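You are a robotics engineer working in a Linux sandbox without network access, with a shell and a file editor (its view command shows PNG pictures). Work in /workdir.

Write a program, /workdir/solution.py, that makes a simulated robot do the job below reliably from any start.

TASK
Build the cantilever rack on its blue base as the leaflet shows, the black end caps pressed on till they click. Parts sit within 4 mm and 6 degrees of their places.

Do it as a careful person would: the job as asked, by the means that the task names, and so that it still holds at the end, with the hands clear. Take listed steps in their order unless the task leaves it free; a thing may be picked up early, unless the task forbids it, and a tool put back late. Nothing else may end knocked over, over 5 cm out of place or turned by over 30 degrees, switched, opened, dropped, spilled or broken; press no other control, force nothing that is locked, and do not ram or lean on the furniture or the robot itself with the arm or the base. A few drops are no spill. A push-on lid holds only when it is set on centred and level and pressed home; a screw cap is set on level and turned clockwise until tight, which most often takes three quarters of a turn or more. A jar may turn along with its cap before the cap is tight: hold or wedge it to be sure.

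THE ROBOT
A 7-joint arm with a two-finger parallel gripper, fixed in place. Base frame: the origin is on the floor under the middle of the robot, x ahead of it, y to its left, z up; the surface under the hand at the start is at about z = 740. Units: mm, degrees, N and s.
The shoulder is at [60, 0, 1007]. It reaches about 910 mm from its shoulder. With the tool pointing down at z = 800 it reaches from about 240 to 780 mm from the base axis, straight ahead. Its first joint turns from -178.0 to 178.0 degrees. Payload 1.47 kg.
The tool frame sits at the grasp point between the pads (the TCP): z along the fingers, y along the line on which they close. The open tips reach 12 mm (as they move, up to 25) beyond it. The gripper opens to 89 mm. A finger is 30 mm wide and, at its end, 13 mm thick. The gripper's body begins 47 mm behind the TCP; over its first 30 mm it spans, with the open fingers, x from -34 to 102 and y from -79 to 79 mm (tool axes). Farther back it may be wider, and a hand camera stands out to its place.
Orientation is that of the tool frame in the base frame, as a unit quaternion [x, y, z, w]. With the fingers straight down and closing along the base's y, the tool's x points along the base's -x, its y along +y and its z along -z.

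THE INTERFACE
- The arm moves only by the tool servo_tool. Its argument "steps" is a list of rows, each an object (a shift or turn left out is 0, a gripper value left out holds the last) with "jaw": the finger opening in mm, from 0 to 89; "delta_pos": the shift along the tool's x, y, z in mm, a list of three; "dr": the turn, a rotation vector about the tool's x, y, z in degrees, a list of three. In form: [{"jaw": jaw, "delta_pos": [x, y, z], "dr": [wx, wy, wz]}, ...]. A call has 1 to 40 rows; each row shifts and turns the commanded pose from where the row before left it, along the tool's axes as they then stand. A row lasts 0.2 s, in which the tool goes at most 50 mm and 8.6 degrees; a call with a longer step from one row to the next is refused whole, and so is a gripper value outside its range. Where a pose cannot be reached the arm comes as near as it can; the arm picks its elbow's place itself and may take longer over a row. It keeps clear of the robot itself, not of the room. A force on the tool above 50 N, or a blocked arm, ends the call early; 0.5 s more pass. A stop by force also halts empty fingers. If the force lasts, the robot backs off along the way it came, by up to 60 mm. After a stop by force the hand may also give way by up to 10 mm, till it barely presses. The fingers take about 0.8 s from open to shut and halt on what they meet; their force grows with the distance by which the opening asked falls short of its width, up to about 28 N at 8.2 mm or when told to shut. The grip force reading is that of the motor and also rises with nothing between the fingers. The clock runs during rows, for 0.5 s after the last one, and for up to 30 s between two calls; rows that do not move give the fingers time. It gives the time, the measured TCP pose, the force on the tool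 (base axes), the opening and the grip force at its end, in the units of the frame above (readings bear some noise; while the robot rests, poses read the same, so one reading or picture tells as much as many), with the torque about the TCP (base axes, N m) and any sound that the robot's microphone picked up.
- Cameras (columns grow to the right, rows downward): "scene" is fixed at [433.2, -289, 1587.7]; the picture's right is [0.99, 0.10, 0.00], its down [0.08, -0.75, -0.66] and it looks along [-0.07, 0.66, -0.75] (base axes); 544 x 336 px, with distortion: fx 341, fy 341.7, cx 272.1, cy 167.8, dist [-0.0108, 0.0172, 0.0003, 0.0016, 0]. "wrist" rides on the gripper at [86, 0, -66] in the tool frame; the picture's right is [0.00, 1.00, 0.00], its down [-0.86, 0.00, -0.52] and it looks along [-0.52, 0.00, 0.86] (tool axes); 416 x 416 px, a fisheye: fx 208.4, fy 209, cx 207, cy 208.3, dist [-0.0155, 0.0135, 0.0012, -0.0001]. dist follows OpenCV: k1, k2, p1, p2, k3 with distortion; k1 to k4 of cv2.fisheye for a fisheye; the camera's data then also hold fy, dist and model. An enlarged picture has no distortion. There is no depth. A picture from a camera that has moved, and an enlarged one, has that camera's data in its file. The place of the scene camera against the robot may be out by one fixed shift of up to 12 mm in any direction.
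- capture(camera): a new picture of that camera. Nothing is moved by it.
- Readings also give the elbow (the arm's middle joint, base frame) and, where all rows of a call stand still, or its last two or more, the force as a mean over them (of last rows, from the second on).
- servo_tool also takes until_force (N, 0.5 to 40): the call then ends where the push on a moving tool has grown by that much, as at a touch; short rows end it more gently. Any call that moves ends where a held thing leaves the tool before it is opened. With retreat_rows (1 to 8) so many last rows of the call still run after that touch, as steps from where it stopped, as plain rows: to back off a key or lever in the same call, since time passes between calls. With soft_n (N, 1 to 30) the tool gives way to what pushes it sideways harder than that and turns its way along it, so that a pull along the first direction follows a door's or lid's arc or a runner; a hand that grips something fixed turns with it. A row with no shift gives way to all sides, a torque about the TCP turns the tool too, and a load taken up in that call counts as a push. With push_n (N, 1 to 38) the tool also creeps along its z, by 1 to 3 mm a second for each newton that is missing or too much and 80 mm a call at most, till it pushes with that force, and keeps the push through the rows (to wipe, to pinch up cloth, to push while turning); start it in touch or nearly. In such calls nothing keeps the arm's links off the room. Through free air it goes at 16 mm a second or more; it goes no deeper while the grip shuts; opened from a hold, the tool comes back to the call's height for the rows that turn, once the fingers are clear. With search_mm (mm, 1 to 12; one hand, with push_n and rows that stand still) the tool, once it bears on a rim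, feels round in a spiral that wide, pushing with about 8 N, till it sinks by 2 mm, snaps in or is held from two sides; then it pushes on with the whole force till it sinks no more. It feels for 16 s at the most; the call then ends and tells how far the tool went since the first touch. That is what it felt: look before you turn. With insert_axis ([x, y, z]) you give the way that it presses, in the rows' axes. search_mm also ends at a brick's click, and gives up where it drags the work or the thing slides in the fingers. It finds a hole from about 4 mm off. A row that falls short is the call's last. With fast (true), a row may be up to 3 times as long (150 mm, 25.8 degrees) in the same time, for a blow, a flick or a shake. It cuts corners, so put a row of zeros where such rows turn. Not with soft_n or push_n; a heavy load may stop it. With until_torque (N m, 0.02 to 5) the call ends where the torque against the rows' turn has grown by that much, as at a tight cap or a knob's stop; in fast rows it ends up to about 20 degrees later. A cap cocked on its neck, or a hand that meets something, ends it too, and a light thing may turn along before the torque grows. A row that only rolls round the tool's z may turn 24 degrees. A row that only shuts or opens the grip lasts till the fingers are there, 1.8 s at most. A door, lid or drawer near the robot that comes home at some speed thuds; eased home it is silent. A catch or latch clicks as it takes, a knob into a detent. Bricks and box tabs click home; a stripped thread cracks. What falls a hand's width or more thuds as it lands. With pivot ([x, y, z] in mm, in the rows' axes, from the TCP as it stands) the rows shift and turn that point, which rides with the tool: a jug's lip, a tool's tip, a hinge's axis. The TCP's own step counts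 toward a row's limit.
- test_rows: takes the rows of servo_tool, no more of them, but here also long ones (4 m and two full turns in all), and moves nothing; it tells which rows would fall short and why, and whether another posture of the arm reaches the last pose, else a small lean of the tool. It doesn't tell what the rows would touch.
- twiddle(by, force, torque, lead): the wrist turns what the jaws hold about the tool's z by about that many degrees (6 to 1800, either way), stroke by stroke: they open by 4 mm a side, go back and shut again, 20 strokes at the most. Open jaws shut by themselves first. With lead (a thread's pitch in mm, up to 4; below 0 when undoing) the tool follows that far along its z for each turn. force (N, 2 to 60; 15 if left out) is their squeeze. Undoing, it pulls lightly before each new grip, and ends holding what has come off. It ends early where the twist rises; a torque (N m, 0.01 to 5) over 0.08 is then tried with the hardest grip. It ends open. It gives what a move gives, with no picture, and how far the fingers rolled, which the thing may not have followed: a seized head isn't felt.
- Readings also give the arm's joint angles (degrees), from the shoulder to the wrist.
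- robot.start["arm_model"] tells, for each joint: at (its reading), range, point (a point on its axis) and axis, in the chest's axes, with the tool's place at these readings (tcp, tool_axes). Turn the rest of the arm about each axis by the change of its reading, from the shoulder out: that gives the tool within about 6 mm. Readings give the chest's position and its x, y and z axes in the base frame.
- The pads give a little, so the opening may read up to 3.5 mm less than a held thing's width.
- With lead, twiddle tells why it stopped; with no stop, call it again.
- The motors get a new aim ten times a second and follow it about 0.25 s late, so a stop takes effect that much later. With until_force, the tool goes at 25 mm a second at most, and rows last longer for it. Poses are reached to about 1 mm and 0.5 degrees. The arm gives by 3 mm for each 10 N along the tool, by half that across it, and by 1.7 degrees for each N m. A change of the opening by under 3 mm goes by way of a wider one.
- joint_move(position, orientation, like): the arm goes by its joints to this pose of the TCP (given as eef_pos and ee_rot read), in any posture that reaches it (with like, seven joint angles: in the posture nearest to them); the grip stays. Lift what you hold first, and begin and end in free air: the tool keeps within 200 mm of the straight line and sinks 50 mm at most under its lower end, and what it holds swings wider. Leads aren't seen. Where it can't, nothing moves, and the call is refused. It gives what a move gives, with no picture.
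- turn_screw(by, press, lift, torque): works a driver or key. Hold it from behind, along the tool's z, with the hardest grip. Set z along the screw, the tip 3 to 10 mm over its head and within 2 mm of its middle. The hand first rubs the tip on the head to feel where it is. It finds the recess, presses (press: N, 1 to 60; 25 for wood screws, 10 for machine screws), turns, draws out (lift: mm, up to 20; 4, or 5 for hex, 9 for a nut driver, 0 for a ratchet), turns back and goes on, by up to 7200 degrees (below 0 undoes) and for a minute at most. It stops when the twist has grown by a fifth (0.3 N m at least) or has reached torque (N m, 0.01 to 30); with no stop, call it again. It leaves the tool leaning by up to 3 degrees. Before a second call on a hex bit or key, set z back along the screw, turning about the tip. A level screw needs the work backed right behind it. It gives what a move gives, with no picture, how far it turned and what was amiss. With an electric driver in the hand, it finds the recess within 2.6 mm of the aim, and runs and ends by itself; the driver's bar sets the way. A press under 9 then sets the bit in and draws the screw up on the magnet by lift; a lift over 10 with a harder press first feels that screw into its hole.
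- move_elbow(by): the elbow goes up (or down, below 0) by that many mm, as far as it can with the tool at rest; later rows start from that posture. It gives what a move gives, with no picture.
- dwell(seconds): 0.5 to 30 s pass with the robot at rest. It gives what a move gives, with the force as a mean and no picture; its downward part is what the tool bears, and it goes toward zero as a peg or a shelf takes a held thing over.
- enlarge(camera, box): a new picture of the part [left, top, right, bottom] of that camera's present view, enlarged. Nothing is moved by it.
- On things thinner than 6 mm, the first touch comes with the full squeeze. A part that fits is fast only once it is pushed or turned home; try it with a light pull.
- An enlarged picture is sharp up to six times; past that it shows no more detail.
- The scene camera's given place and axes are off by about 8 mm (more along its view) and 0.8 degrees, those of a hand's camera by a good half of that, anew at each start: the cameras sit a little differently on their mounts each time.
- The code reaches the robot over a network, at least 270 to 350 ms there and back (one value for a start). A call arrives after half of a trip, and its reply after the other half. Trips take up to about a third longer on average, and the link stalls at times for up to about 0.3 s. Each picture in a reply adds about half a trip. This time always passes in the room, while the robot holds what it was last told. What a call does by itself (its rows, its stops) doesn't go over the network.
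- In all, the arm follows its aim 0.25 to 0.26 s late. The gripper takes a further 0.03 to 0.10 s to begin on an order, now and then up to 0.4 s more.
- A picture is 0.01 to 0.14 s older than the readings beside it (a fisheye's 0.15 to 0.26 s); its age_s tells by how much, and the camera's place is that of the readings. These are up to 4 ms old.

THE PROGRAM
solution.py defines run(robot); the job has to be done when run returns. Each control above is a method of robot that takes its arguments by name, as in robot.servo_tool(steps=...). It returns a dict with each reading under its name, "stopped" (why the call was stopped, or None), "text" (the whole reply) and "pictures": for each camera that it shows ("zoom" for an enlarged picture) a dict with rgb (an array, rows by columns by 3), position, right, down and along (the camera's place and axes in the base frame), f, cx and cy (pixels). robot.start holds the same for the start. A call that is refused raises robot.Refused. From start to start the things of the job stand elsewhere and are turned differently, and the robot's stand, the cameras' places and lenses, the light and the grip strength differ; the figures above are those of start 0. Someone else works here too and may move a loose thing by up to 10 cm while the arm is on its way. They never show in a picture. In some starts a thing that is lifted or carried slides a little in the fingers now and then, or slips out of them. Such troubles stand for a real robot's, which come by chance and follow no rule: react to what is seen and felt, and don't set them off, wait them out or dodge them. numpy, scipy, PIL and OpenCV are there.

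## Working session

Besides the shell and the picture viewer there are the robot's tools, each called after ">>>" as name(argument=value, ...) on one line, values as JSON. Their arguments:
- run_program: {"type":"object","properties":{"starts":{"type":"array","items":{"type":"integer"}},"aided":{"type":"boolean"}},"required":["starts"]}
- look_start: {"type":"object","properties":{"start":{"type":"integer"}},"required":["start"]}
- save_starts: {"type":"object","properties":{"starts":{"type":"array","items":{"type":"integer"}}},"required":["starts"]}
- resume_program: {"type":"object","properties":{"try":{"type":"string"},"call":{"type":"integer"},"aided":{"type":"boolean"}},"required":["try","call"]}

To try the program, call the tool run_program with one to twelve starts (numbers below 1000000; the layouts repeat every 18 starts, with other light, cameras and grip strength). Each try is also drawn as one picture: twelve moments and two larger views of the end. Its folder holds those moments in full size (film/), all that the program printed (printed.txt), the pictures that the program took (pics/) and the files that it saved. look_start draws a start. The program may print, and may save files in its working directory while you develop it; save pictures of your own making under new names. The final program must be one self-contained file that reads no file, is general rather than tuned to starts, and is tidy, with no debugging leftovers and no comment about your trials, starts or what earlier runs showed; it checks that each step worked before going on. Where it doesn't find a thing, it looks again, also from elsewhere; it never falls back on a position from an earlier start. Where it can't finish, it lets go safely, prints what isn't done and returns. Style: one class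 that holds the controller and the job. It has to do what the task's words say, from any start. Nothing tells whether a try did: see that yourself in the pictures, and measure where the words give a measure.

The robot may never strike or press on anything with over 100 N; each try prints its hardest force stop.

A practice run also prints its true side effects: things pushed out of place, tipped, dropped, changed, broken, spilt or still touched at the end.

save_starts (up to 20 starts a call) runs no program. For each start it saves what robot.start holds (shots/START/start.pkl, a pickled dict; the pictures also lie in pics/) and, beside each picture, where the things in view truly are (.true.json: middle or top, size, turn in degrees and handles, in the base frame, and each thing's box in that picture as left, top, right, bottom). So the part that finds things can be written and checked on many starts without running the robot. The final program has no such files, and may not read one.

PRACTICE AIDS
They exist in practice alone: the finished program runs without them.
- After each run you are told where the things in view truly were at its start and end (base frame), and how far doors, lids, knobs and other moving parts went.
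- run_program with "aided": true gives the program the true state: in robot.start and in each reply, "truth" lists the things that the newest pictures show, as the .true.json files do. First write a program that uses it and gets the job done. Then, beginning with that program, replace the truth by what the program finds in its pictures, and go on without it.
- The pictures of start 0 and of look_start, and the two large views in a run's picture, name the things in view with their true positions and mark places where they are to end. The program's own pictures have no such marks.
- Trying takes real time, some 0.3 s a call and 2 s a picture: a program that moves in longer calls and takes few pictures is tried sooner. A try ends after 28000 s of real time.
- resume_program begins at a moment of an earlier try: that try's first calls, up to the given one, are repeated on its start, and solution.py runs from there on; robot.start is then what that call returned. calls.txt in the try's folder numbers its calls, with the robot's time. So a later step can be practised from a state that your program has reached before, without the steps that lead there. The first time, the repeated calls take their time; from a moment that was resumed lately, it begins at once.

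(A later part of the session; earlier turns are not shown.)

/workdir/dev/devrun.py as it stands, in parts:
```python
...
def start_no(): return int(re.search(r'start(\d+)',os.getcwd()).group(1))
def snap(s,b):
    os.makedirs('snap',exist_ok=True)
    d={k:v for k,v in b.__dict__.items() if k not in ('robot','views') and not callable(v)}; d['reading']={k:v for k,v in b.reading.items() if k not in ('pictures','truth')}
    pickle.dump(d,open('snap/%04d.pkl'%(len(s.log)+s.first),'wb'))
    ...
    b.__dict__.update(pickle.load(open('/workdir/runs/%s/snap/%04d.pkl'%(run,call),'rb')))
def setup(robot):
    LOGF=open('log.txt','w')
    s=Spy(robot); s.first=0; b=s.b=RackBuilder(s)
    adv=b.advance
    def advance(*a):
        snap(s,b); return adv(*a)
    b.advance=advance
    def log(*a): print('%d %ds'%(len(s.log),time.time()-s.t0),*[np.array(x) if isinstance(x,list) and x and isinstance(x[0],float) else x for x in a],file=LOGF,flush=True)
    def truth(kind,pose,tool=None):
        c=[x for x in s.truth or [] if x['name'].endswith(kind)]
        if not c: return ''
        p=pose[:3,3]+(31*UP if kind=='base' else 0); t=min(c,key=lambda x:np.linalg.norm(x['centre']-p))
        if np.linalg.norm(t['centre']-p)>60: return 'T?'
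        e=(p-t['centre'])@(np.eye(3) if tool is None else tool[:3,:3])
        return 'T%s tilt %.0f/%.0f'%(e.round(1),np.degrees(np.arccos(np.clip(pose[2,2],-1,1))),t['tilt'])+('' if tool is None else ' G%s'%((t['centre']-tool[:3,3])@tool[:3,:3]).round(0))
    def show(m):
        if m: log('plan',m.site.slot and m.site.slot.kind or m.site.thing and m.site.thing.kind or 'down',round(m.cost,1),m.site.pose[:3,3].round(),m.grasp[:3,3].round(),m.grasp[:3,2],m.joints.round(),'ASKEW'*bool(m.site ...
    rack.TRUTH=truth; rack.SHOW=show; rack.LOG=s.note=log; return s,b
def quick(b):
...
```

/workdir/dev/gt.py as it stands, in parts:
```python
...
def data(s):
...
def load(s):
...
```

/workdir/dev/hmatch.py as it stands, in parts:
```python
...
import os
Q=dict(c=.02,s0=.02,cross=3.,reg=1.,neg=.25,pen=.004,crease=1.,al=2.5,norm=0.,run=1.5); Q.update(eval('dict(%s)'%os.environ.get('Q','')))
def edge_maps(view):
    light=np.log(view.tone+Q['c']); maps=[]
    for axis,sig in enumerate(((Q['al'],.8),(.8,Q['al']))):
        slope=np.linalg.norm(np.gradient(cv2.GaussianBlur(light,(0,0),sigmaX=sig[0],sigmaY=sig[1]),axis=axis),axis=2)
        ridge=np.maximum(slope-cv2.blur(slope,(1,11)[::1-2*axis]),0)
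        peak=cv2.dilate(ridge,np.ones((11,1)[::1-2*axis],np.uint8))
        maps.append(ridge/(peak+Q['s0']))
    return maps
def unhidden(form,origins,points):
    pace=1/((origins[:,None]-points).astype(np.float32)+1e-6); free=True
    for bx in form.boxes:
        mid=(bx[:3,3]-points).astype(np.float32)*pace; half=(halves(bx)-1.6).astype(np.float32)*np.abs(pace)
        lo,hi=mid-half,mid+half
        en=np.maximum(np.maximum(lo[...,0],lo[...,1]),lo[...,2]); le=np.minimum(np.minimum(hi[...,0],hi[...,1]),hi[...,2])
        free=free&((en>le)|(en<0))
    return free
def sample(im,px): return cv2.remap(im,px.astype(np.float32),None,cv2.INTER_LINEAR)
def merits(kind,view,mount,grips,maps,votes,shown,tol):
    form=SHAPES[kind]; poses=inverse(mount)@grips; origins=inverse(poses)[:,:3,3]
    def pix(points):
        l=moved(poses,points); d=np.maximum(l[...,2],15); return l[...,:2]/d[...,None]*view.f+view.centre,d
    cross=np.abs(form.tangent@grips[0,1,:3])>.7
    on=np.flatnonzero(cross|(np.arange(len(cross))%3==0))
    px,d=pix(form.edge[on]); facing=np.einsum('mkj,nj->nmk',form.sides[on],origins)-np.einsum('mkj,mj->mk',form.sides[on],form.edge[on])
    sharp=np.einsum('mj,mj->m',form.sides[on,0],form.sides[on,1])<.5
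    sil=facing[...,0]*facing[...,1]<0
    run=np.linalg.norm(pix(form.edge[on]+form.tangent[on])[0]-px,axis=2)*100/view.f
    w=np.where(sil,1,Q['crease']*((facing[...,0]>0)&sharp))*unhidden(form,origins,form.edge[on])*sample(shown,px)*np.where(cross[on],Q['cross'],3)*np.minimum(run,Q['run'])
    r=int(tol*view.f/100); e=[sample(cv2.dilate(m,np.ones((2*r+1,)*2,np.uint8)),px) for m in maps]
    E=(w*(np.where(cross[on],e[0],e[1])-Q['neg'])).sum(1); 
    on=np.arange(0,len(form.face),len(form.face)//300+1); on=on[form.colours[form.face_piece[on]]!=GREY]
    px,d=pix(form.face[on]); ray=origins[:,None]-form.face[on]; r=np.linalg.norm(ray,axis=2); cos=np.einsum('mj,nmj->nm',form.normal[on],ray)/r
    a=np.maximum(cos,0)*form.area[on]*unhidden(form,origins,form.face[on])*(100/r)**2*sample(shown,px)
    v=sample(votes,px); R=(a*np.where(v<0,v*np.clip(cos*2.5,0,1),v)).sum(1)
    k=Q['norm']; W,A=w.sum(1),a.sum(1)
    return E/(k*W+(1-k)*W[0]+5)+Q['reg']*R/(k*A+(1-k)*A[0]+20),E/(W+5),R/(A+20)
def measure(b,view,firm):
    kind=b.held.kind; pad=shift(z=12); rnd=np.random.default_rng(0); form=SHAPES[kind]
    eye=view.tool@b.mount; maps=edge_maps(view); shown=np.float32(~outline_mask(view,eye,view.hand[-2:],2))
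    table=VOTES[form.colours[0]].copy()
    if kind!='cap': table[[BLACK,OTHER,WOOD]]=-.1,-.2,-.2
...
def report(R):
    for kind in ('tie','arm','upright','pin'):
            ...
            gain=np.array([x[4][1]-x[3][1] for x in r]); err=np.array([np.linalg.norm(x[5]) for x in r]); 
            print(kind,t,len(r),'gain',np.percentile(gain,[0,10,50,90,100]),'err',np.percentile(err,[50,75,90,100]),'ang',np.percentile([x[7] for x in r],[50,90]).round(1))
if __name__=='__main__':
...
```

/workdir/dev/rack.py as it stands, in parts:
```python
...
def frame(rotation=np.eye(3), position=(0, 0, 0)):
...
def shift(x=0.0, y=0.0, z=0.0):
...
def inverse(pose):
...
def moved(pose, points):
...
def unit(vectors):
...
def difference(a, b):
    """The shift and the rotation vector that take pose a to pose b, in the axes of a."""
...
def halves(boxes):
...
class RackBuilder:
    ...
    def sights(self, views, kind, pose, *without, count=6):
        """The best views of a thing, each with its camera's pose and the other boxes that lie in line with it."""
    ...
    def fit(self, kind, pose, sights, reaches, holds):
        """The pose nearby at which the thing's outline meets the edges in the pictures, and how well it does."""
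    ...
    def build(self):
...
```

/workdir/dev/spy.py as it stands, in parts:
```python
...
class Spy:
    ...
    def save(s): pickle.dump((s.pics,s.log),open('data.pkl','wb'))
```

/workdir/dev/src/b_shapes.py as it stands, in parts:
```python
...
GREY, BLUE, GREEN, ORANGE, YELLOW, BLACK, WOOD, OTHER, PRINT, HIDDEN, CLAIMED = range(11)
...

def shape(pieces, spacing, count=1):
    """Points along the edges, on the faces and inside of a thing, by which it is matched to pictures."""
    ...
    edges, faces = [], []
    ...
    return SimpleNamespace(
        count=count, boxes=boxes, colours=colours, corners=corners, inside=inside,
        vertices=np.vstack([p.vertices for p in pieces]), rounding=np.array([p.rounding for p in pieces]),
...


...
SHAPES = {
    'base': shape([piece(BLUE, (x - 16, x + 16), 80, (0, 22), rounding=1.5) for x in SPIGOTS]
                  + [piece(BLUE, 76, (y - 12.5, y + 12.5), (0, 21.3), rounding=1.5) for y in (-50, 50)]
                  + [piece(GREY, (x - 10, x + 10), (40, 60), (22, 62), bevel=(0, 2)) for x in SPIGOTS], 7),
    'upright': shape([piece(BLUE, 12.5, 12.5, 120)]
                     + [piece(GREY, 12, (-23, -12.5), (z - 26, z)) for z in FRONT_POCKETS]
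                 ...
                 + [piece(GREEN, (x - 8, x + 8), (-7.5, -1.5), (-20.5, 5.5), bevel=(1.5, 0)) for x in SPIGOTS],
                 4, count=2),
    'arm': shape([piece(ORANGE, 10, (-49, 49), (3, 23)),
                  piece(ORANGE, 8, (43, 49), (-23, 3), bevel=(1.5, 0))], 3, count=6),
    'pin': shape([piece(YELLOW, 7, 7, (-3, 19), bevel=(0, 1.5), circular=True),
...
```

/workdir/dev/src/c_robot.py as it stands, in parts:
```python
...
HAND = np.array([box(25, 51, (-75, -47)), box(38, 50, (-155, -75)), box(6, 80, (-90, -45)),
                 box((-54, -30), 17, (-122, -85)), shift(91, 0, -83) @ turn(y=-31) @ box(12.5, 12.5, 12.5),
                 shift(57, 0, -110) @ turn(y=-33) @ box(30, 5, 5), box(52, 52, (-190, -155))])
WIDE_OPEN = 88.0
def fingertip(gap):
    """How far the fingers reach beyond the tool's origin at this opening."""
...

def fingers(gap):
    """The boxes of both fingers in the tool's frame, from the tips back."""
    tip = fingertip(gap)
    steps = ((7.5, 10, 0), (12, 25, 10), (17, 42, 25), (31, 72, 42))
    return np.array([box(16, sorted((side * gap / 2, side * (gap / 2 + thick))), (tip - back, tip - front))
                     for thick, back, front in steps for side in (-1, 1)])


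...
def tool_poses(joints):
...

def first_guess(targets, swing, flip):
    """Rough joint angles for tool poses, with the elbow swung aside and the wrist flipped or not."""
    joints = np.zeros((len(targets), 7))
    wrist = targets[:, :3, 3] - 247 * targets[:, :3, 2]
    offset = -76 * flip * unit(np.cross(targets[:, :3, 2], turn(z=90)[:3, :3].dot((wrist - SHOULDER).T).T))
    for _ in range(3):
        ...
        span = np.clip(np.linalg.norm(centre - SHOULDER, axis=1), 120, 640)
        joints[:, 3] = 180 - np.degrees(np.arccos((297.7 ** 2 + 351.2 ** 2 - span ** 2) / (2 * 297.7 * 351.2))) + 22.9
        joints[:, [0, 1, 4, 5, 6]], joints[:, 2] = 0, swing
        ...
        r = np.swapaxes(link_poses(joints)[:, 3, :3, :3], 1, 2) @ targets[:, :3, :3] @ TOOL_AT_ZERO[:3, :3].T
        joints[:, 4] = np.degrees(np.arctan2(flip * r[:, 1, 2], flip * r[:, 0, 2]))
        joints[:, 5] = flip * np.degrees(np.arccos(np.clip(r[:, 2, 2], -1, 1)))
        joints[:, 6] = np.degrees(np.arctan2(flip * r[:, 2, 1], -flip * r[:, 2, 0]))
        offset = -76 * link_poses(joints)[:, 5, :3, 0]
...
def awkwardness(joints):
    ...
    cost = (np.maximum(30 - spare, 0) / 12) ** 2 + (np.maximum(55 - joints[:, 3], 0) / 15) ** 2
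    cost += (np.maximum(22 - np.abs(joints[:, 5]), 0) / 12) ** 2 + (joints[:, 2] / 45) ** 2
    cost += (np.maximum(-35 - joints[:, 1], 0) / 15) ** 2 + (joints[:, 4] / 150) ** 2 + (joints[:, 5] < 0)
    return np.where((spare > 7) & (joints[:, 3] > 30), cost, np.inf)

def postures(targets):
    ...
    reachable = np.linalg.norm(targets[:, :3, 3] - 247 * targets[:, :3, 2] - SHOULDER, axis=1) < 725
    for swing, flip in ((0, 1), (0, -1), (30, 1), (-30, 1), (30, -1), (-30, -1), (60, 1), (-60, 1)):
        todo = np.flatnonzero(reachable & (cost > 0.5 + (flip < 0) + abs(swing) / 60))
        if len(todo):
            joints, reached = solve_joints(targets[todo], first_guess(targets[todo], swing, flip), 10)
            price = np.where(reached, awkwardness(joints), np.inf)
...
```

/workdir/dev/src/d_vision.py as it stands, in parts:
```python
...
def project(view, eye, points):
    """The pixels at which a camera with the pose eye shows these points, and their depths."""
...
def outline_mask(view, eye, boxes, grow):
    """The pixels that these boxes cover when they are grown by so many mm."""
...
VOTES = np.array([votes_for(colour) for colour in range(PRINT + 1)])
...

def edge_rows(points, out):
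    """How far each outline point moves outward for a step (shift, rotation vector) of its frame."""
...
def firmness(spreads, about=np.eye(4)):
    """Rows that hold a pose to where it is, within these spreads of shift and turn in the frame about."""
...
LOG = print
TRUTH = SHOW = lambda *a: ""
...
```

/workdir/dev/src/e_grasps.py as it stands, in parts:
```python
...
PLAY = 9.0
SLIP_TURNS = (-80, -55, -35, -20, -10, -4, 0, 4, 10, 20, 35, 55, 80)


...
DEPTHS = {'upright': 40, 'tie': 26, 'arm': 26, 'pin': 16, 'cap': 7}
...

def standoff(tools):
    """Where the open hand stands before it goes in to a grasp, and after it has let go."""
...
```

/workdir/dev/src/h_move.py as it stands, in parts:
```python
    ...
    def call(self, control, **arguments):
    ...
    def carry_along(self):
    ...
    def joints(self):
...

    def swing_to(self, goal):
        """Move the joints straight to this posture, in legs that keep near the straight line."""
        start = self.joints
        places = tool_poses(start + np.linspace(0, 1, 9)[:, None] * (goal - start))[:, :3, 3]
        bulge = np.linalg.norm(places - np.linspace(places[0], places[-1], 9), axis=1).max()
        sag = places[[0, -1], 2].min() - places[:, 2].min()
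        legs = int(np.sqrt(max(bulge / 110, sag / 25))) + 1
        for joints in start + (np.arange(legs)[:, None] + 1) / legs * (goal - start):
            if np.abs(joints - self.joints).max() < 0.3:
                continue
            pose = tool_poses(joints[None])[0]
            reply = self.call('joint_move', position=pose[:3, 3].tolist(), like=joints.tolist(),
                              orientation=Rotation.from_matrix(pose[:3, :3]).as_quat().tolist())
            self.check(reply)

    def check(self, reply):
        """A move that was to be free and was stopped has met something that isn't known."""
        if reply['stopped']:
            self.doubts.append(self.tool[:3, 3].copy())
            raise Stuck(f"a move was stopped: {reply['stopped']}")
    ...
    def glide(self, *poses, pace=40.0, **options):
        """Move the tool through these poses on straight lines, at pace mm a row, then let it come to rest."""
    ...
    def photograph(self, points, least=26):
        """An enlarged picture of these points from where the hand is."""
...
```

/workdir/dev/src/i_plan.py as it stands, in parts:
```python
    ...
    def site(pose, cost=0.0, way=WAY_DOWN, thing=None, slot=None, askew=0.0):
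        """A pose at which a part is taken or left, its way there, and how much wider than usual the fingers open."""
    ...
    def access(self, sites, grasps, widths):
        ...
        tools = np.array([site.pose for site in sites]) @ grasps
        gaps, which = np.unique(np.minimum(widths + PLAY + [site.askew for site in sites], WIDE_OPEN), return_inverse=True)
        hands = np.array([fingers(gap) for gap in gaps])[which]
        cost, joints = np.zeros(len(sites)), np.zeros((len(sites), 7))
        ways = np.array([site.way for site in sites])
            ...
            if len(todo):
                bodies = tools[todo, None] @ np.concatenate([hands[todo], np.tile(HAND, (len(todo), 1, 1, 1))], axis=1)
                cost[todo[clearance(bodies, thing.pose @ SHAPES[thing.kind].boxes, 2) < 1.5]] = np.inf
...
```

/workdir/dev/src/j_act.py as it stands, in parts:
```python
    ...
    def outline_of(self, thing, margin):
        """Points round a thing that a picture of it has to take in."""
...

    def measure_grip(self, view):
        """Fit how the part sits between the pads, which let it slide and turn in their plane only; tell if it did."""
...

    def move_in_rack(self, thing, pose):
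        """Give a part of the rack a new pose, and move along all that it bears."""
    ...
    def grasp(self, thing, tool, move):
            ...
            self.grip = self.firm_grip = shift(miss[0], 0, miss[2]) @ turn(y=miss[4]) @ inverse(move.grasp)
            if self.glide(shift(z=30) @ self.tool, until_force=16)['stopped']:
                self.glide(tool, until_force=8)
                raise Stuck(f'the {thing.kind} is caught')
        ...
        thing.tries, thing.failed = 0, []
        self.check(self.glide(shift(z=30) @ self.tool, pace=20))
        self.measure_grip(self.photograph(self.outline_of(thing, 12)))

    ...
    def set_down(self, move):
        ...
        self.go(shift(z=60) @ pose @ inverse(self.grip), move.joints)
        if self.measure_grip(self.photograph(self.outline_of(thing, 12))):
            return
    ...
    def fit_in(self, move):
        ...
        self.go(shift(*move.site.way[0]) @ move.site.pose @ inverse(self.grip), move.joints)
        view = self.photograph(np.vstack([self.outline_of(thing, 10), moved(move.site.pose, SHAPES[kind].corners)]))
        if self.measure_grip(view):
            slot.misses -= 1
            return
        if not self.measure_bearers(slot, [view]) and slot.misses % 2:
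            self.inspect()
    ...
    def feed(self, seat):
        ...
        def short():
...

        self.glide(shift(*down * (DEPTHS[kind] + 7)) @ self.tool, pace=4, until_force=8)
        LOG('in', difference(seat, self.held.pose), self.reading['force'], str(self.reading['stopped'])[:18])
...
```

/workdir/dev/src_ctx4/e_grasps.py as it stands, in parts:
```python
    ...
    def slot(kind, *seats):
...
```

View /tmp/m.png

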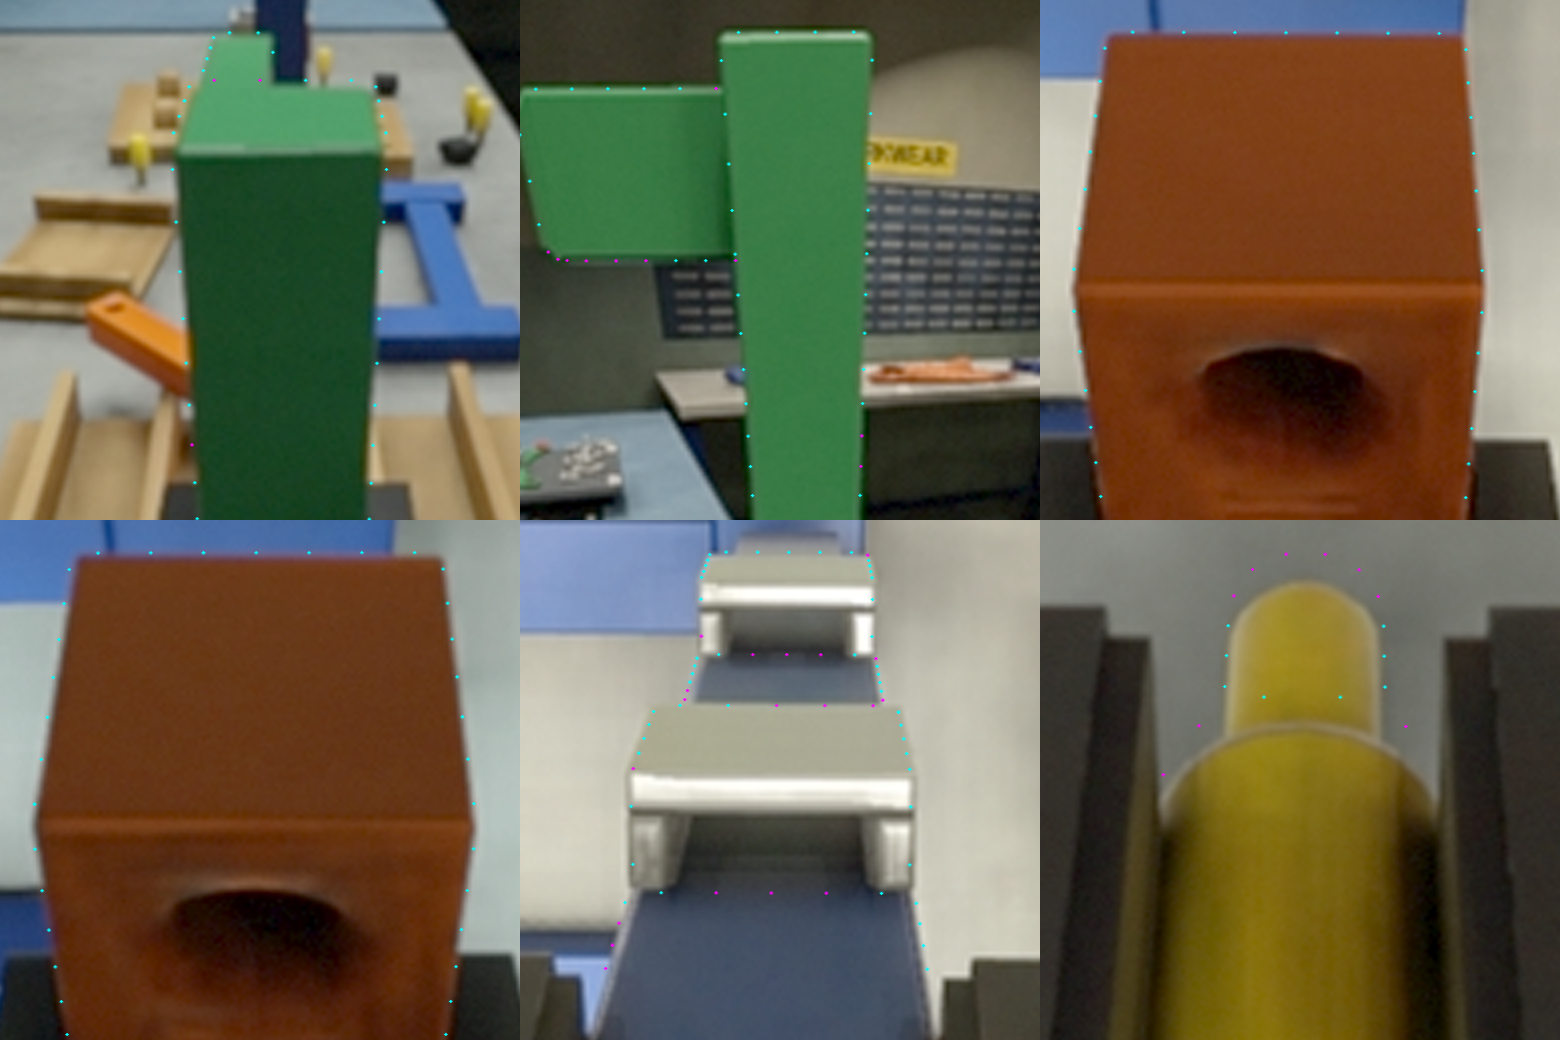

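```bash
cd /workdir/dev; python3 - <<'E'
s=open('hmatch.py').read()
s=s.replace("px,d=pix(form.edge[on]); facing","pts=form.edge[on]-Q['shr']*form.sides[on].sum(1); px,d=pix(pts); facing").replace("pix(form.edge[on]+form.tangent[on])","pix(pts+form.tangent[on])")
s=s.replace("norm=0.,run=1.5)","norm=.7,run=1.5,shr=.2)").replace("reg=1.","reg=.3")
s=s.replace("print(kind,t,len(r),","print(kind,t,len(r),np.median([x[5] for x in r],0).round(1),")
open('hmatch.py','w').write(s)
E
export OMP_NUM_THREADS=1 OPENBLAS_NUM_THREADS=1; for q in "shr=.2" "shr=.2,norm=1,cross=6" "shr=.2,norm=.5,reg=.4,pen=.008,cross=6"; do echo $q; Q=$q python3 hmatch.py; done
```

```text
shr=.2
tie firm 31 [-0.1  1.4] gain [0.01 0.03 0.05 0.1  0.22] err [1.42 2.39 3.34 7.38] ang [0. 0.]
tie real 8 [-0.5  0.1] gain [0.14 0.19 0.25 0.33 0.36] err [0.66 0.81 1.06 1.18] ang [0. 0.]
tie made 31 [-0.1  1.5] gain [0.12 0.15 0.26 0.38 0.45] err [1.75 2.71 3.89 6.55] ang [1.2 2.1]
arm firm 33 [-0.3 -0.4] gain [-0.    0.    0.02  0.08  0.16] err [0.89 1.17 1.57 2.68] ang [0. 0.]
arm real 7 [-0.6  0. ] gain [0.17 0.17 0.25 0.39 0.4 ] err [1.65 2.1  2.4  2.45] ang [0. 0.]
arm made 33 [-0.  -0.1] gain [0.23 0.27 0.41 0.53 0.63] err [1.05 1.55 2.82 7.48] ang [0.3 2.7]
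upright firm 25 [ 0.7 -1.3] gain [0.01 0.02 0.05 0.21 0.31] err [1.9  2.51 3.95 8.36] ang [0. 0.]
upright real 2 [ 0.3 -3.9] gain [0.04 0.06 0.12 0.19 0.2 ] err [4.18 5.82 6.81 7.46] ang [0. 0.]
upright made 25 [ 0.9 -1.3] gain [0.11 0.15 0.31 0.49 0.63] err [1.83 2.78 5.73 9.56] ang [1.  3.8]
pin firm 18 [ 1.  -1.7] gain [0.02 0.04 0.05 0.13 0.16] err [1.94 2.67 2.97 3.36] ang [0. 0.]
pin made 18 [ 1.  -1.9] gain [0.13 0.18 0.36 0.5  0.61] err [2.17 4.1  4.42 5.  ] ang [1.7 3. ]
82.14522385597229
shr=.2,norm=1,cross=6
tie firm 31 [0.  1.2] gain [0.01 0.03 0.07 0.11 0.28] err [1.35 1.99 2.63 7.73] ang [0. 0.]
tie real 8 [-0.4  0.3] gain [0.2  0.22 0.29 0.37 0.42] err [1.03 1.15 1.97 3.42] ang [0. 0.]
tie made 31 [-0.1  1.1] gain [0.14 0.16 0.28 0.39 0.46] err [2.44 3.23 4.01 4.38] ang [1.4 2.3]
arm firm 33 [-0.7 -0.2] gain [0.   0.01 0.02 0.09 0.13] err [1.04 1.58 2.39 3.43] ang [0. 0.]
arm real 7 [-0.8 -0.4] gain [0.17 0.19 0.28 0.43 0.43] err [1.19 1.78 2.2  2.5 ] ang [0. 0.]
arm made 33 [-0.1 -0.1] gain [0.17 0.25 0.45 0.54 0.65] err [0.74 1.38 4.96 7.74] ang [0.4 3.3]
upright firm 25 [ 0.8 -1.2] gain [0.02 0.02 0.04 0.2  0.32] err [1.25 2.51 6.41 8.16] ang [0. 0.]
upright real 2 [ 0.3 -4. ] gain [0.03 0.05 0.14 0.22 0.24] err [4.29 5.98 6.99 7.67] ang [0. 0.]
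upright made 25 [ 0.9 -1.3] gain [0.12 0.15 0.34 0.57 0.67] err [1.96 3.37 5.99 9.28] ang [1.  3.8]
pin firm 18 [ 0.8 -1.6] gain [-0.09  0.03  0.05  0.15  0.21] err [1.88 2.26 3.67 3.87] ang [0. 0.]
pin made 18 [ 1.3 -2. ] gain [0.13 0.27 0.39 0.55 0.66] err [ 2.93  4.4   5.69 12.27] ang [1.4 3.3]
84.28418684005737
shr=.2,norm=.5,reg=.4,pen=.008,cross=6
tie firm 31 [0.  0.6] gain [0.01 0.02 0.06 0.1  0.26] err [1.2  2.   2.72 7.19] ang [0. 0.]
tie real 8 [-0.1 -0.2] gain [0.19 0.2  0.26 0.37 0.42] err [0.8  1.03 1.04 1.04] ang [0. 0.]
tie made 31 [0.  0.8] gain [0.14 0.16 0.26 0.37 0.47] err [1.93 3.24 3.88 4.81] ang [1.3 2.3]
arm firm 33 [-0.5 -0.2] gain [0.   0.   0.01 0.08 0.11] err [0.96 1.39 1.66 2.79] ang [0. 0.]
arm real 7 [-0.3 -0.3] gain [0.14 0.16 0.27 0.4  0.4 ] err [1.89 2.11 2.43 2.7 ] ang [0. 0.]
arm made 33 [-0.2 -0.2] gain [0.16 0.24 0.43 0.56 0.64] err [0.86 2.76 5.01 6.62] ang [0.5 4.3]
upright firm 25 [ 0.6 -1. ] gain [0.01 0.02 0.04 0.23 0.58] err [1.54 2.   3.24 8.47] ang [0. 0.]
upright real 2 [ 0.7 -4.7] gain [0.02 0.04 0.12 0.2  0.22] err [4.79 6.75 7.92 8.71] ang [0. 0.]
upright made 25 [ 0.9 -1.2] gain [0.11 0.13 0.34 0.55 0.7 ] err [ 1.86  2.22  3.32 10.01] ang [0.7 4. ]
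pin firm 18 [ 0.6 -1.4] gain [-0.01  0.02  0.05  0.15  0.19] err [1.66 2.21 3.12 3.31] ang [0. 0.]
pin made 18 [ 1.1 -1.9] gain [0.12 0.18 0.4  0.52 0.67] err [2.4  4.21 4.96 5.87] ang [1.9 3.5]
70.37374877929688
```

```bash
cd /workdir/dev; grep -hE " (in|search) \[" ../runs/017_start105/log.txt | cut -c1-175 | sed 's/  */ /g' | tail -24; python3 - <<'E'
import pickle
P,L=pickle.load(open('/workdir/runs/017_start105/data.pkl','rb'))
print(L[-1]['text'][:420]); print(L[-2]['text'][:300]); print(L[-2]['args'].keys())
print([l['text'][-200:] for l in L if 'heard' in l][0])
import re,collections
print(collections.Counter(re.sub(r'[-\d.]+','#',str(l.get('stopped')))[:230] for l in L))
E
```

```text
91 283s search [-0.3 0.8 -1. -1.7 0.3 -0.3] [ 0.7 -1. -2.3] stopped in row 3: it sank and bears again, or is held from two sides; 
134 367s in [ 0.3 1.4 1.4 -0.1 0. -0.1] [ 1.2 -0.3 -3.9] stopped in row 13:
1156 3045s search [ 551.4 -232.1 946.3] []
1206 3269s in [ 0.8 0.1 22.9 0.3 -0.2 -0.1] [-1.3 -0.6 -1.4] stopped in row 4: 
1207 3286s search [ 1.8 -0.5 -0.6 0.3 0.3 -0.3] [-0.8 9.1 -2.7] stopped in row 3: it sank and bears again, or is held from two sides; 
1235 3418s in [-0.4 0.5 0.1 0.3 -0.2 -0. ] [-1.2 1. 0.6] stopped in row 10:
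1270 3642s in [ 0.8 2. -1.2 0.4 -0.2 0.1] [ 2.9 -0.1 0.6] None
1310 3773s in [ 0.7 0.4 24.4 0.3 -0.3 0.1] [ 0.5 -0.2 -0.8] stopped in row 4: 
1311 3788s search [ 0.4 3.2 -2.3 1.4 -0.2 0.3] [ 0.5 -0.5 2.8] stopped in row 3: it sank and bears again, or is held from two sides; 
1341 3865s in [-0. 0.7 -2.7 -0.2 0.5 -0.3] [-2.6 0.5 3.4] None
1380 4001s in [ 0.3 0.5 -2.7 -0. -0.1 -0.1] [-2.8 -0.6 1.9] None
1419 4136s in [ 0.7 0.2 -0.5 0.5 -0.1 0. ] [-0.1 1.5 3.6] None
1447 4235s in [-0.2 0.9 -1.2 0.1 -0.2 -0.2] [-3.4 -0.8 4.8] None
1473 4291s in [-1.2 -0.6 -1.5 -0.2 -0. -0.1] [-2. 1.6 5.6] None
1524 4374s in [-1.1 0.1 -1.8 -0.1 -0.2 -0.2] [-0.2 0.4 4.9] None
1554 4428s search [ 453.7 -105.9 774. ] []
1580 4487s in [ 1.4 -0.3 -0.2 0.1 0. 0. ] [ 0.6 -1.2 1.8] stopped in row 10:
1657 4678s search [507.6 -80.1 965.5] []
1705 4801s in [-0.5 -0.3 -0.5 0.8 -0.2 -0. ] [-0.1 -0.5 0.1] stopped in row 10:
1733 4856s in [ 0.7 -1.8 1.5 -0.1 -0.3 0.3] [-0.9 0.8 2.6] stopped in row 7: 
1771 4924s in [ 0.5 -0.6 1.9 -0.2 0. -0.2] [-0.7 0.1 3.1] stopped in row 7: 
1821 5030s search [ 461.6 -150.8 1146.1] ['cap']
1831 5048s search [ 466.8 -143.1 1160.7] ['cap']
1854 5096s in [ 1.1 -0.3 2.5 -0.1 -0. -0.2] [-1. -1.5 -0.2] stopped in row 5: 
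time: 3492.8
eef_pos: [397.1, -181.0, 1028.5]
ee_rot: [0.99, -0.001, 0.139, 0.002]
force: [-0.6, 1.4, 8.8]
mean force: [0.11, 0.52, 7.85]
moment: [0.03, 0.07, -0.08]
finger_gap: 24.9
gripper_force: 22.9
joint angles: [4.1, -35.1, -30.4, 138.6, -12.6, 58.0, -18.2]
elbow: [-68.0, -36.6, 1272.8]
joints allow a turn about the tool's z of: [250.0, -200.0]
the tool went since the first touch: [1.0, -0.9, -0.7]
chest positi
time: 3475.4
eef_pos: [394.9, -180.0, 1029.1]
ee_rot: [0.991, -0.002, 0.137, 0.001]
force: [-1.0, -1.5, -0.2]
moment: [-0.01, 0.02, 0.0]
finger_gap: 25.1
gripper_force: 22.7
joint angles: [4.8, -35.7, -30.7, 138.7, -13.3, 58.6, -17.5]
elbow: [-73.2, -37.0, 1268.6]
joints allow a turn about the tool'
dict_keys(['steps', 'until_force'])
gles: [-21.4, 9.9, -5.2, 105.8, 31.6, 83.7, -37.7]
elbow: [152.2, -41.0, 1286.2]
chest position: [-0.1, -0.2, 1007.0]
chest axes: [[1.0, -0.0002, 0.0], [0.0002, 1.0, 0.0], [0.0, 0.0, 1.0]]
heard: thud
Counter({'None': 1810, "stopped in row #: the force on the tool changed by as much as was asked; the commanded pose now lies on the row's line, as far along as the tool got": 39, 'stopped in row #: it sank and bears again, or is held from two sides; the commanded pose is now the measured one': 3, 'the held thing left the tool; the commanded pose is now the measured one': 3})
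```

```bash
cd /workdir/dev; python3 - <<'E'
def sub(p,a,b,n=1):
    s=open('src/'+p).read(); assert s.count(a)>=1,(p,a); open('src/'+p,'w').write(s.replace(a,b) if n==0 else s.replace(a,b,n))
def between(p,a,b,new):
    s=open('src/'+p).read(); i=s.index(a); j=s.index(b,i) if b else len(s); open('src/'+p,'w').write(s[:i]+new+s[j:])
sub('d_vision.py','''def edge_rows(points, out):''','''def edge_maps(view):
    """How clearly a picture shows a level edge at each pixel, and how clearly an upright one."""
    light, maps = np.log(view.tone + 0.02), []
    for axis, way in enumerate((1, -1)):
        smooth = cv2.GaussianBlur(light, (0, 0), **dict(zip(('sigmaX', 'sigmaY'), (2.5, 0.8)[::way])))
        slope = np.linalg.norm(np.gradient(smooth, axis=axis), axis=2)
        ridge = np.maximum(slope - cv2.blur(slope, (1, 11)[::way]), 0)
        maps.append(ridge / (cv2.dilate(ridge, np.ones((11, 1)[::way], np.uint8)) + 0.02))
    return maps


def unhidden(form, origins, points):
    """Whether each of these points of a shape can be seen from each origin (origins by points)."""
    pace, free = 1 / (np.float32(origins[:, None] - points) + 1e-6), True
    for bounds in form.boxes:
        middle, half = np.float32(bounds[:3, 3] - points) * pace, np.float32(halves(bounds) - 1.6) * np.abs(pace)
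        enter = np.maximum.reduce(np.moveaxis(middle - half, 2, 0).copy())
        leave = np.minimum.reduce(np.moveaxis(middle + half, 2, 0).copy())
        free = free & ((enter > leave) | (enter < 0))
    return free


def grip_merits(form, view, poses, maps, tolerance):
    """How well a picture bears out each of many poses of a held part in the camera's frame.

    The maps tell of level and upright edges, of the part's colour, and of what the hand leaves in sight.
    Creases count as well as the outline, and level edges count double, since they show how the part has slid.
    """
    origins = inverse(poses)[:, :3, 3]

    def pixels(points):
        return np.float32(project(view, np.eye(4), moved(poses, points))[0])

    def sample(image, where):
        return cv2.remap(image, where, None, cv2.INTER_LINEAR)

    def mean(weights, values):
        return (weights * values).sum(1) / (weights.sum(1) + weights[0].sum() + 20) * 2

    level = np.abs(form.tangent @ poses[0, 0, :3]) > 0.7
    on = np.flatnonzero(level | (np.arange(len(level)) % 3 == 0))
    sides, points = form.sides[on], form.edge[on] - form.blunt * form.sides[on].sum(1)
    facing = np.einsum('mkj,nj->knm', sides, origins) > np.einsum('mkj,mj->km', sides, points)[:, None]
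    shown = (facing[0] ^ facing[1]) | (facing[0] & ((sides[:, 0] * sides[:, 1]).sum(1) < 0.5))
    where = pixels(points)
    length = np.minimum(np.linalg.norm(pixels(points + form.tangent[on]) - where, axis=2) * 100 / view.f, 1.5)
    window = np.ones((2 * int(tolerance * view.f / 100) + 1,) * 2, np.uint8)
    found = np.where(level[on], *(sample(cv2.dilate(image, window), where) for image in maps[:2]))
    merit = mean(shown * unhidden(form, origins, points) * sample(maps[3], where) * length * (3 + 3 * level[on]),
                 found - 0.25)
    on = np.flatnonzero(form.colours[form.face_piece] != GREY)[::len(form.face) // 300 + 1]
    rays, where = origins[:, None] - form.face[on], pixels(form.face[on])
    square = np.maximum(np.einsum('mj,nmj->nm', form.normal[on], unit(rays)), 0)
    area = square * form.area[on] * unhidden(form, origins, form.face[on]) * 1e4 / (rays ** 2).sum(2)
    votes = sample(maps[2], where)
    return merit + 0.4 * mean(area * sample(maps[3], where), votes * np.where(votes < 0, np.minimum(2.5 * square, 1), 1))


def edge_rows(points, out):''')
sub('b_shapes.py',"def shape(pieces, spacing, count=1):","def shape(pieces, spacing, count=1, blunt=0.05):")
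sub('b_shapes.py',"count=count, boxes","count=count, blunt=blunt, boxes")
sub('b_shapes.py',"4, count=2),","4, count=2, blunt=0.24),")
sub('b_shapes.py',"3, count=6),","3, count=6, blunt=0.17),")
sub('e_grasps.py',"SLIP_TURNS = (-80, -55, -35, -20, -10, -4, 0, 4, 10, 20, 35, 55, 80)\n","PINCH = shift(z=12)\n")
sub('e_grasps.py','''def standoff(tools):''','''def slid(grip, slides):
    """The grips that come of these slides between the pads (x, y, z and a turn about y)."""
    steps = np.tile(np.eye(4), (len(slides), 1, 1))
    steps[:, :3, :3] = Rotation.from_rotvec(slides[:, 3:] * (0, 1, 0), degrees=True).as_matrix()
    steps[:, :3, 3] = slides[:, :3]
    return PINCH @ steps @ inverse(PINCH) @ grip


def standoff(tools):''')
between('j_act.py',"    def measure_grip(","    def move_in_rack(",'''    def measure_grip(self):
        """Picture the held part and fit how it sits between the pads; gives the view, and whether it has slid."""
        kind, form = self.held.kind, SHAPES[self.held.kind]
        view = self.photograph(self.outline_of(self.held, 14))
        eye = view.tool @ self.mount
        votes = np.float32(VOTES[form.colours[0]])
        votes[[OTHER, WOOD, BLACK]] = -0.2, -0.2, 1 if kind == 'cap' else -0.1
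        votes = votes[view.label]
        votes[outline_mask(view, eye, view.hand[:-2], 0) & (view.label == BLACK)] = 0 if kind == 'cap' else -0.3
        maps = [*edge_maps(view), votes, np.float32(~outline_mask(view, eye, view.hand[-2:], 2))]

        def climb(slides, stages, price):
            for spread, count, tolerance in stages:
                children = np.repeat(slides, count, axis=0)
                slides = np.vstack([np.zeros(4), slides, self.random.normal(children, spread)])
                merits = grip_merits(form, view, inverse(self.mount) @ slid(self.firm_grip, slides), maps, tolerance)
                merits -= price * np.linalg.norm(slides * (1, 3, 1, 0.7), axis=1)
                slides = slides[np.argsort(-merits)[:20]]
            return slides[0], merits.max()

        _, firm = climb(np.zeros((1, 4)), [((0.6, 0.3, 0.6, 0.4), 100, 0.3)], 0.03)
        slide, merit = climb(np.outer((-35, -12, 0, 12, 35), (0, 0, 0, 1)),
                             [((6, 0, 6, 9), 400, 1.8), ((1.5, 0.2, 1.5, 1.5), 30, 0.9),
                              ((0.7, 0.2, 0.7, 0.7), 30, 0.3), ((0.4, 0.2, 0.4, 0.4), 20, 0.3)], 0.008)
        has_slid = merit > firm + 0.13 and np.linalg.norm(slide) > 2.5
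        if has_slid:
            self.firm_grip = slid(self.firm_grip, slide[None])[0]
        holds = firmness((0.4, 0.3, 0.4, 0.3, 0.3, 0.3), inverse(self.firm_grip) @ PINCH)
        pose = view.tool @ self.firm_grip
        pose, share = self.fit(kind, pose, self.sights([view], kind, pose, self.held), (2, 1.5), holds)
        self.grip = inverse(view.tool) @ pose if share > 0.45 else self.firm_grip
        self.carry_along()
        LOG('grip', kind, 'SLID' * int(has_slid), slide, '%.2f %.2f %.2f' % (firm, merit, share), TRUTH(kind, self.held.pose, view.tool))
        return view, has_slid

''')
sub('j_act.py',"""        self.check(self.glide(shift(z=30) @ self.tool, pace=20))
        self.measure_grip(self.photograph(self.outline_of(thing, 12)))""","""        self.glide(shift(z=30) @ self.tool, until_force=16)
        self.measure_grip()""")
sub('j_act.py',"if self.measure_grip(self.photograph(self.outline_of(thing, 12))):","if self.measure_grip()[1]:")
sub('j_act.py',"""        view = self.photograph(np.vstack([self.outline_of(thing, 10), moved(move.site.pose, SHAPES[kind].corners)]))
        if self.measure_grip(view):
            slot.misses -= 1
            return
""","""        view, has_slid = self.measure_grip(moved(move.site.pose, SHAPES[kind].corners))
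        if has_slid:
            slot.misses -= 1
            return
""")
sub('j_act.py',"def measure_grip(self):","def measure_grip(self, beside=np.zeros((0, 3))):")
sub('j_act.py',"view = self.photograph(self.outline_of(self.held, 14))","view = self.photograph(np.vstack([self.outline_of(self.held, 14), beside]))")
between('j_act.py',"        self.glide(shift(*down * (DEPTHS[kind] + 7))",None,'''        reply = self.glide(shift(*down * (DEPTHS[kind] + 14)) @ self.tool, pace=4, until_force=7)
        LOG('in', difference(seat, self.held.pose), self.reading['force'], str(self.reading['stopped'])[:18])
        if not reply['stopped']:
            return False
        axis = (down @ self.tool[:3, :3]).tolist()
        if short() > 4.5:
            self.call('servo_tool', steps=[{}] * 3, push_n=12, search_mm=4 if short() > DEPTHS[kind] - 6 else 2, insert_axis=axis)
            LOG('felt', difference(seat, self.held.pose), self.reading['force'], str(self.reading['stopped'])[:70])
        if kind == 'cap':
            for push in (12, 18, 24, 30, 36):
                reply = self.call('servo_tool', steps=[{}] * 8, push_n=push, insert_axis=axis)
                LOG('press', push, difference(seat, self.held.pose), self.reading['force'], reply.get('heard'), reply['stopped'])
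                if reply.get('heard'):
                    break
        return short() < 4.5
''')
# swept fingers
sub('c_robot.py','''def fingers(gap):
    """The boxes of both fingers in the tool's frame, from the tips back."""
    tip = fingertip(gap)''','''def fingers(gap, stroke=0.0):
    """The boxes of both fingers in the tool's frame, from the tips back, as they shut by this stroke."""
    tip = max(fingertip(gap), fingertip(gap - stroke))''')
sub('c_robot.py',"sorted((side * gap / 2, side","sorted((side * (gap - stroke) / 2, side")
between('i_plan.py',"        gaps, which = np.unique(np.minimum(widths + PLAY","        cost, joints = np.zeros(len(sites))",'''        gaps = np.minimum(widths + PLAY + [site.askew for site in sites], WIDE_OPEN)
        sizes, which = np.unique(np.c_[gaps, gaps - widths], axis=0, return_inverse=True)
        hands = np.array([fingers(gap, stroke) for gap, stroke in sizes])[which]
''')
sub('i_plan.py',"""                bodies = tools[todo, None] @ np.concatenate([hands[todo], np.tile(HAND, (len(todo), 1, 1, 1))], axis=1)""",
"""                bodies = tools[todo, None] @ np.array([np.r_[fingers(gap), HAND] for gap in gaps[todo]])""")
# no flips
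sub('c_robot.py',"def first_guess(targets, swing, flip):","def first_guess(targets, swing):")
sub('c_robot.py',", with the elbow swung aside and the wrist flipped or not.",", with the elbow swung aside.")
sub('c_robot.py',"-76 * flip * unit","-76 * unit")
sub('c_robot.py',"np.arctan2(flip * r[:, 1, 2], flip * r[:, 0, 2])","np.arctan2(r[:, 1, 2], r[:, 0, 2])")
sub('c_robot.py',"flip * np.degrees(np.arccos","np.degrees(np.arccos")
sub('c_robot.py',"np.arctan2(flip * r[:, 2, 1], -flip * r[:, 2, 0])","np.arctan2(r[:, 2, 1], -r[:, 2, 0])")
sub('c_robot.py'," + (joints[:, 5] < 0)\n    return np.where((spare > 7) & (joints[:, 3] > 30), cost, np.inf)","\n    return np.where((spare > 7) & (joints[:, 3] > 30) & (joints[:, 5] > 4), cost, np.inf)")
sub('c_robot.py',"np.maximum(22 - np.abs(joints[:, 5]), 0)","np.maximum(22 - joints[:, 5], 0)")
sub('c_robot.py',"""    for swing, flip in ((0, 1), (0, -1), (30, 1), (-30, 1), (30, -1), (-30, -1), (60, 1), (-60, 1)):
        todo = np.flatnonzero(reachable & (cost > 0.5 + (flip < 0) + abs(swing) / 60))""","""    for swing in (0, 20, -20, 40, -40, 60, -60):
        todo = np.flatnonzero(reachable & (cost > 0.5 + (swing / 45) ** 2))""")
sub('c_robot.py',"first_guess(targets[todo], swing, flip)","first_guess(targets[todo], swing)")
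between('h_move.py',"    def swing_to(","    def check(",'''    def swing_to(self, goal):
        """Move the joints straight to this posture, in legs that keep near the straight line."""
        start = self.joints
        span = np.abs(goal - start).max()
        places = tool_poses(start + np.linspace(0, 1, 9)[:, None] * (goal - start))[:, :3, 3]
        bulge = np.linalg.norm(places - np.linspace(places[0], places[-1], 9), axis=1).max()
        if bulge < 110 and places[:, 2].min() > places[[0, -1], 2].min() - 25 and span < 170:
            pose = tool_poses(goal[None])[0]
            try:
                return span < 0.3 or self.check(self.call(
                    'joint_move', position=pose[:3, 3].tolist(), like=goal.tolist(),
                    orientation=Rotation.from_matrix(pose[:3, :3]).as_quat().tolist()))
            except self.robot.Refused:
                if span < 30:
                    raise
        self.swing_to((start + goal) / 2)
        return self.swing_to(goal)

''')
E
python3 build.py; cat t_plan.py
```

```text
from gt import *
import os
class Sim(RackBuilder):
    def take(s,m):
        s.held=m.site.thing; s.grip=inverse(m.grasp); s.width=m.width; s.held.pose=m.site.pose
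        s.out.append('%s%s%s[%.0f] %s'%('*' if s.held in s.errands else '',s.held.kind[:3],' ASKEW' if m.site.askew else '',m.cost,desc(m)))
    def set_down(s,m):
        t=s.held; s.held=None; t.pose=m.site.pose; t.parked=True; s.errands=[e for e in s.errands if e is not t]; s.out[-1]+=' %s |'%desc(m); s.n+=1
    def fit_in(s,m):
        t=s.held; s.held=None; t.slot=m.site.slot; t.slot.part=t; t.pose=seat_of(t.slot); s.out[-1]+=' '+desc(m)
    def inspect(s): return True
    def shove(s,thing,move):
        s.out.append('NUDGE %s %s'%(thing.kind,(move.pose-thing.pose)[:2,3].round())); thing.pose=move.pose; thing.tries+=1
def tabled(s,cls=Sim):
    b=cls(Fake()); th,b.mount,_=pickle.load(open(f'/workdir/dev/gt/{s}.pkl','rb'))
    b.table=pickle.load(open(f'/workdir/dev/gt/table{s}.pkl','rb')); b.reserved=np.zeros((0,4,4))
    for k,p in th:
        if k=='cap': p=levelled(p)@shift(z=9.5)
        b.add(k,p)
    B=b.all_of('base')[0]; B.slot=b.steps[0][0]; B.slot.part=B; b.out=[]; b.n=0
    return b
def desc(m):
    T=m.site.pose@m.grasp
    return '%d°'%np.degrees(np.arccos(-T[2,2]))
def sim(s):
    b=tabled(s); t0=time.time(); rack.LOG=lambda *a:0; b.build(); left=b.open_slots()
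    print('L%d %.0fs regrasps %d '%(s%18,time.time()-t0,b.n),'; '.join(o for o in b.out if VERB or 'NUDGE' in o or 'ASKEW' in o or o[0]=='*' or float(o.split('[')[1].split(']')[0])>LIM),
          'FAIL %s %s'%(left[0].kind,[t.pose[:3,3].astype(int).tolist() for t in b.loose(left[0].kind)]) if left else '',flush=True)
VERB=os.environ.get('V'); LIM=float(os.environ.get('LIM',22))
if __name__=='__main__':
    from multiprocessing import Pool
    with Pool(int(os.environ.get('J',2))) as p: p.map(sim,list(map(int,sys.argv[1:])),1)
```

```bash
cd /workdir/dev; python3 - <<'E'
s=open('devrun.py').read()
s=s.replace("def setup(robot):","class TimeUp(Exception): pass\ndef setup(robot,limit=2400):").replace("        snap(s,b); return adv(*a)","        snap(s,b)\n        if time.time()-s.t0>limit: raise TimeUp\n        return adv(*a)")
open('devrun.py','w').write(s)
s=open('spy.py').read()
s=s.replace("KNOWN={","KNOWN={'hardest press of base, trunk or arm so far',")
open('spy.py','w').write(s)
E
cat > ../solution.py <<'E'
import sys; sys.path.insert(0,'/workdir/dev')
from devrun import *
def run(robot):
    s,b=setup(robot,700)
    try:
        quick(b); b.steps=b.steps[:2]+b.steps[-1:]; b.is_cut_off=lambda t:False; b.inspect=lambda:True; b.build()
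    except Exception: traceback.print_exc(file=sys.stdout)
    s.save(); print(len(s.pics),'real %d cpu %d'%(time.time()-s.t0,time.process_time()-s.c0))
E
export OMP_NUM_THREADS=1 OPENBLAS_NUM_THREADS=1; (J=1 LIM=28 nohup python3 t_plan.py $(seq 45 62) > /tmp/plan.txt 2>&1 &)
```

```text
(no output)
```

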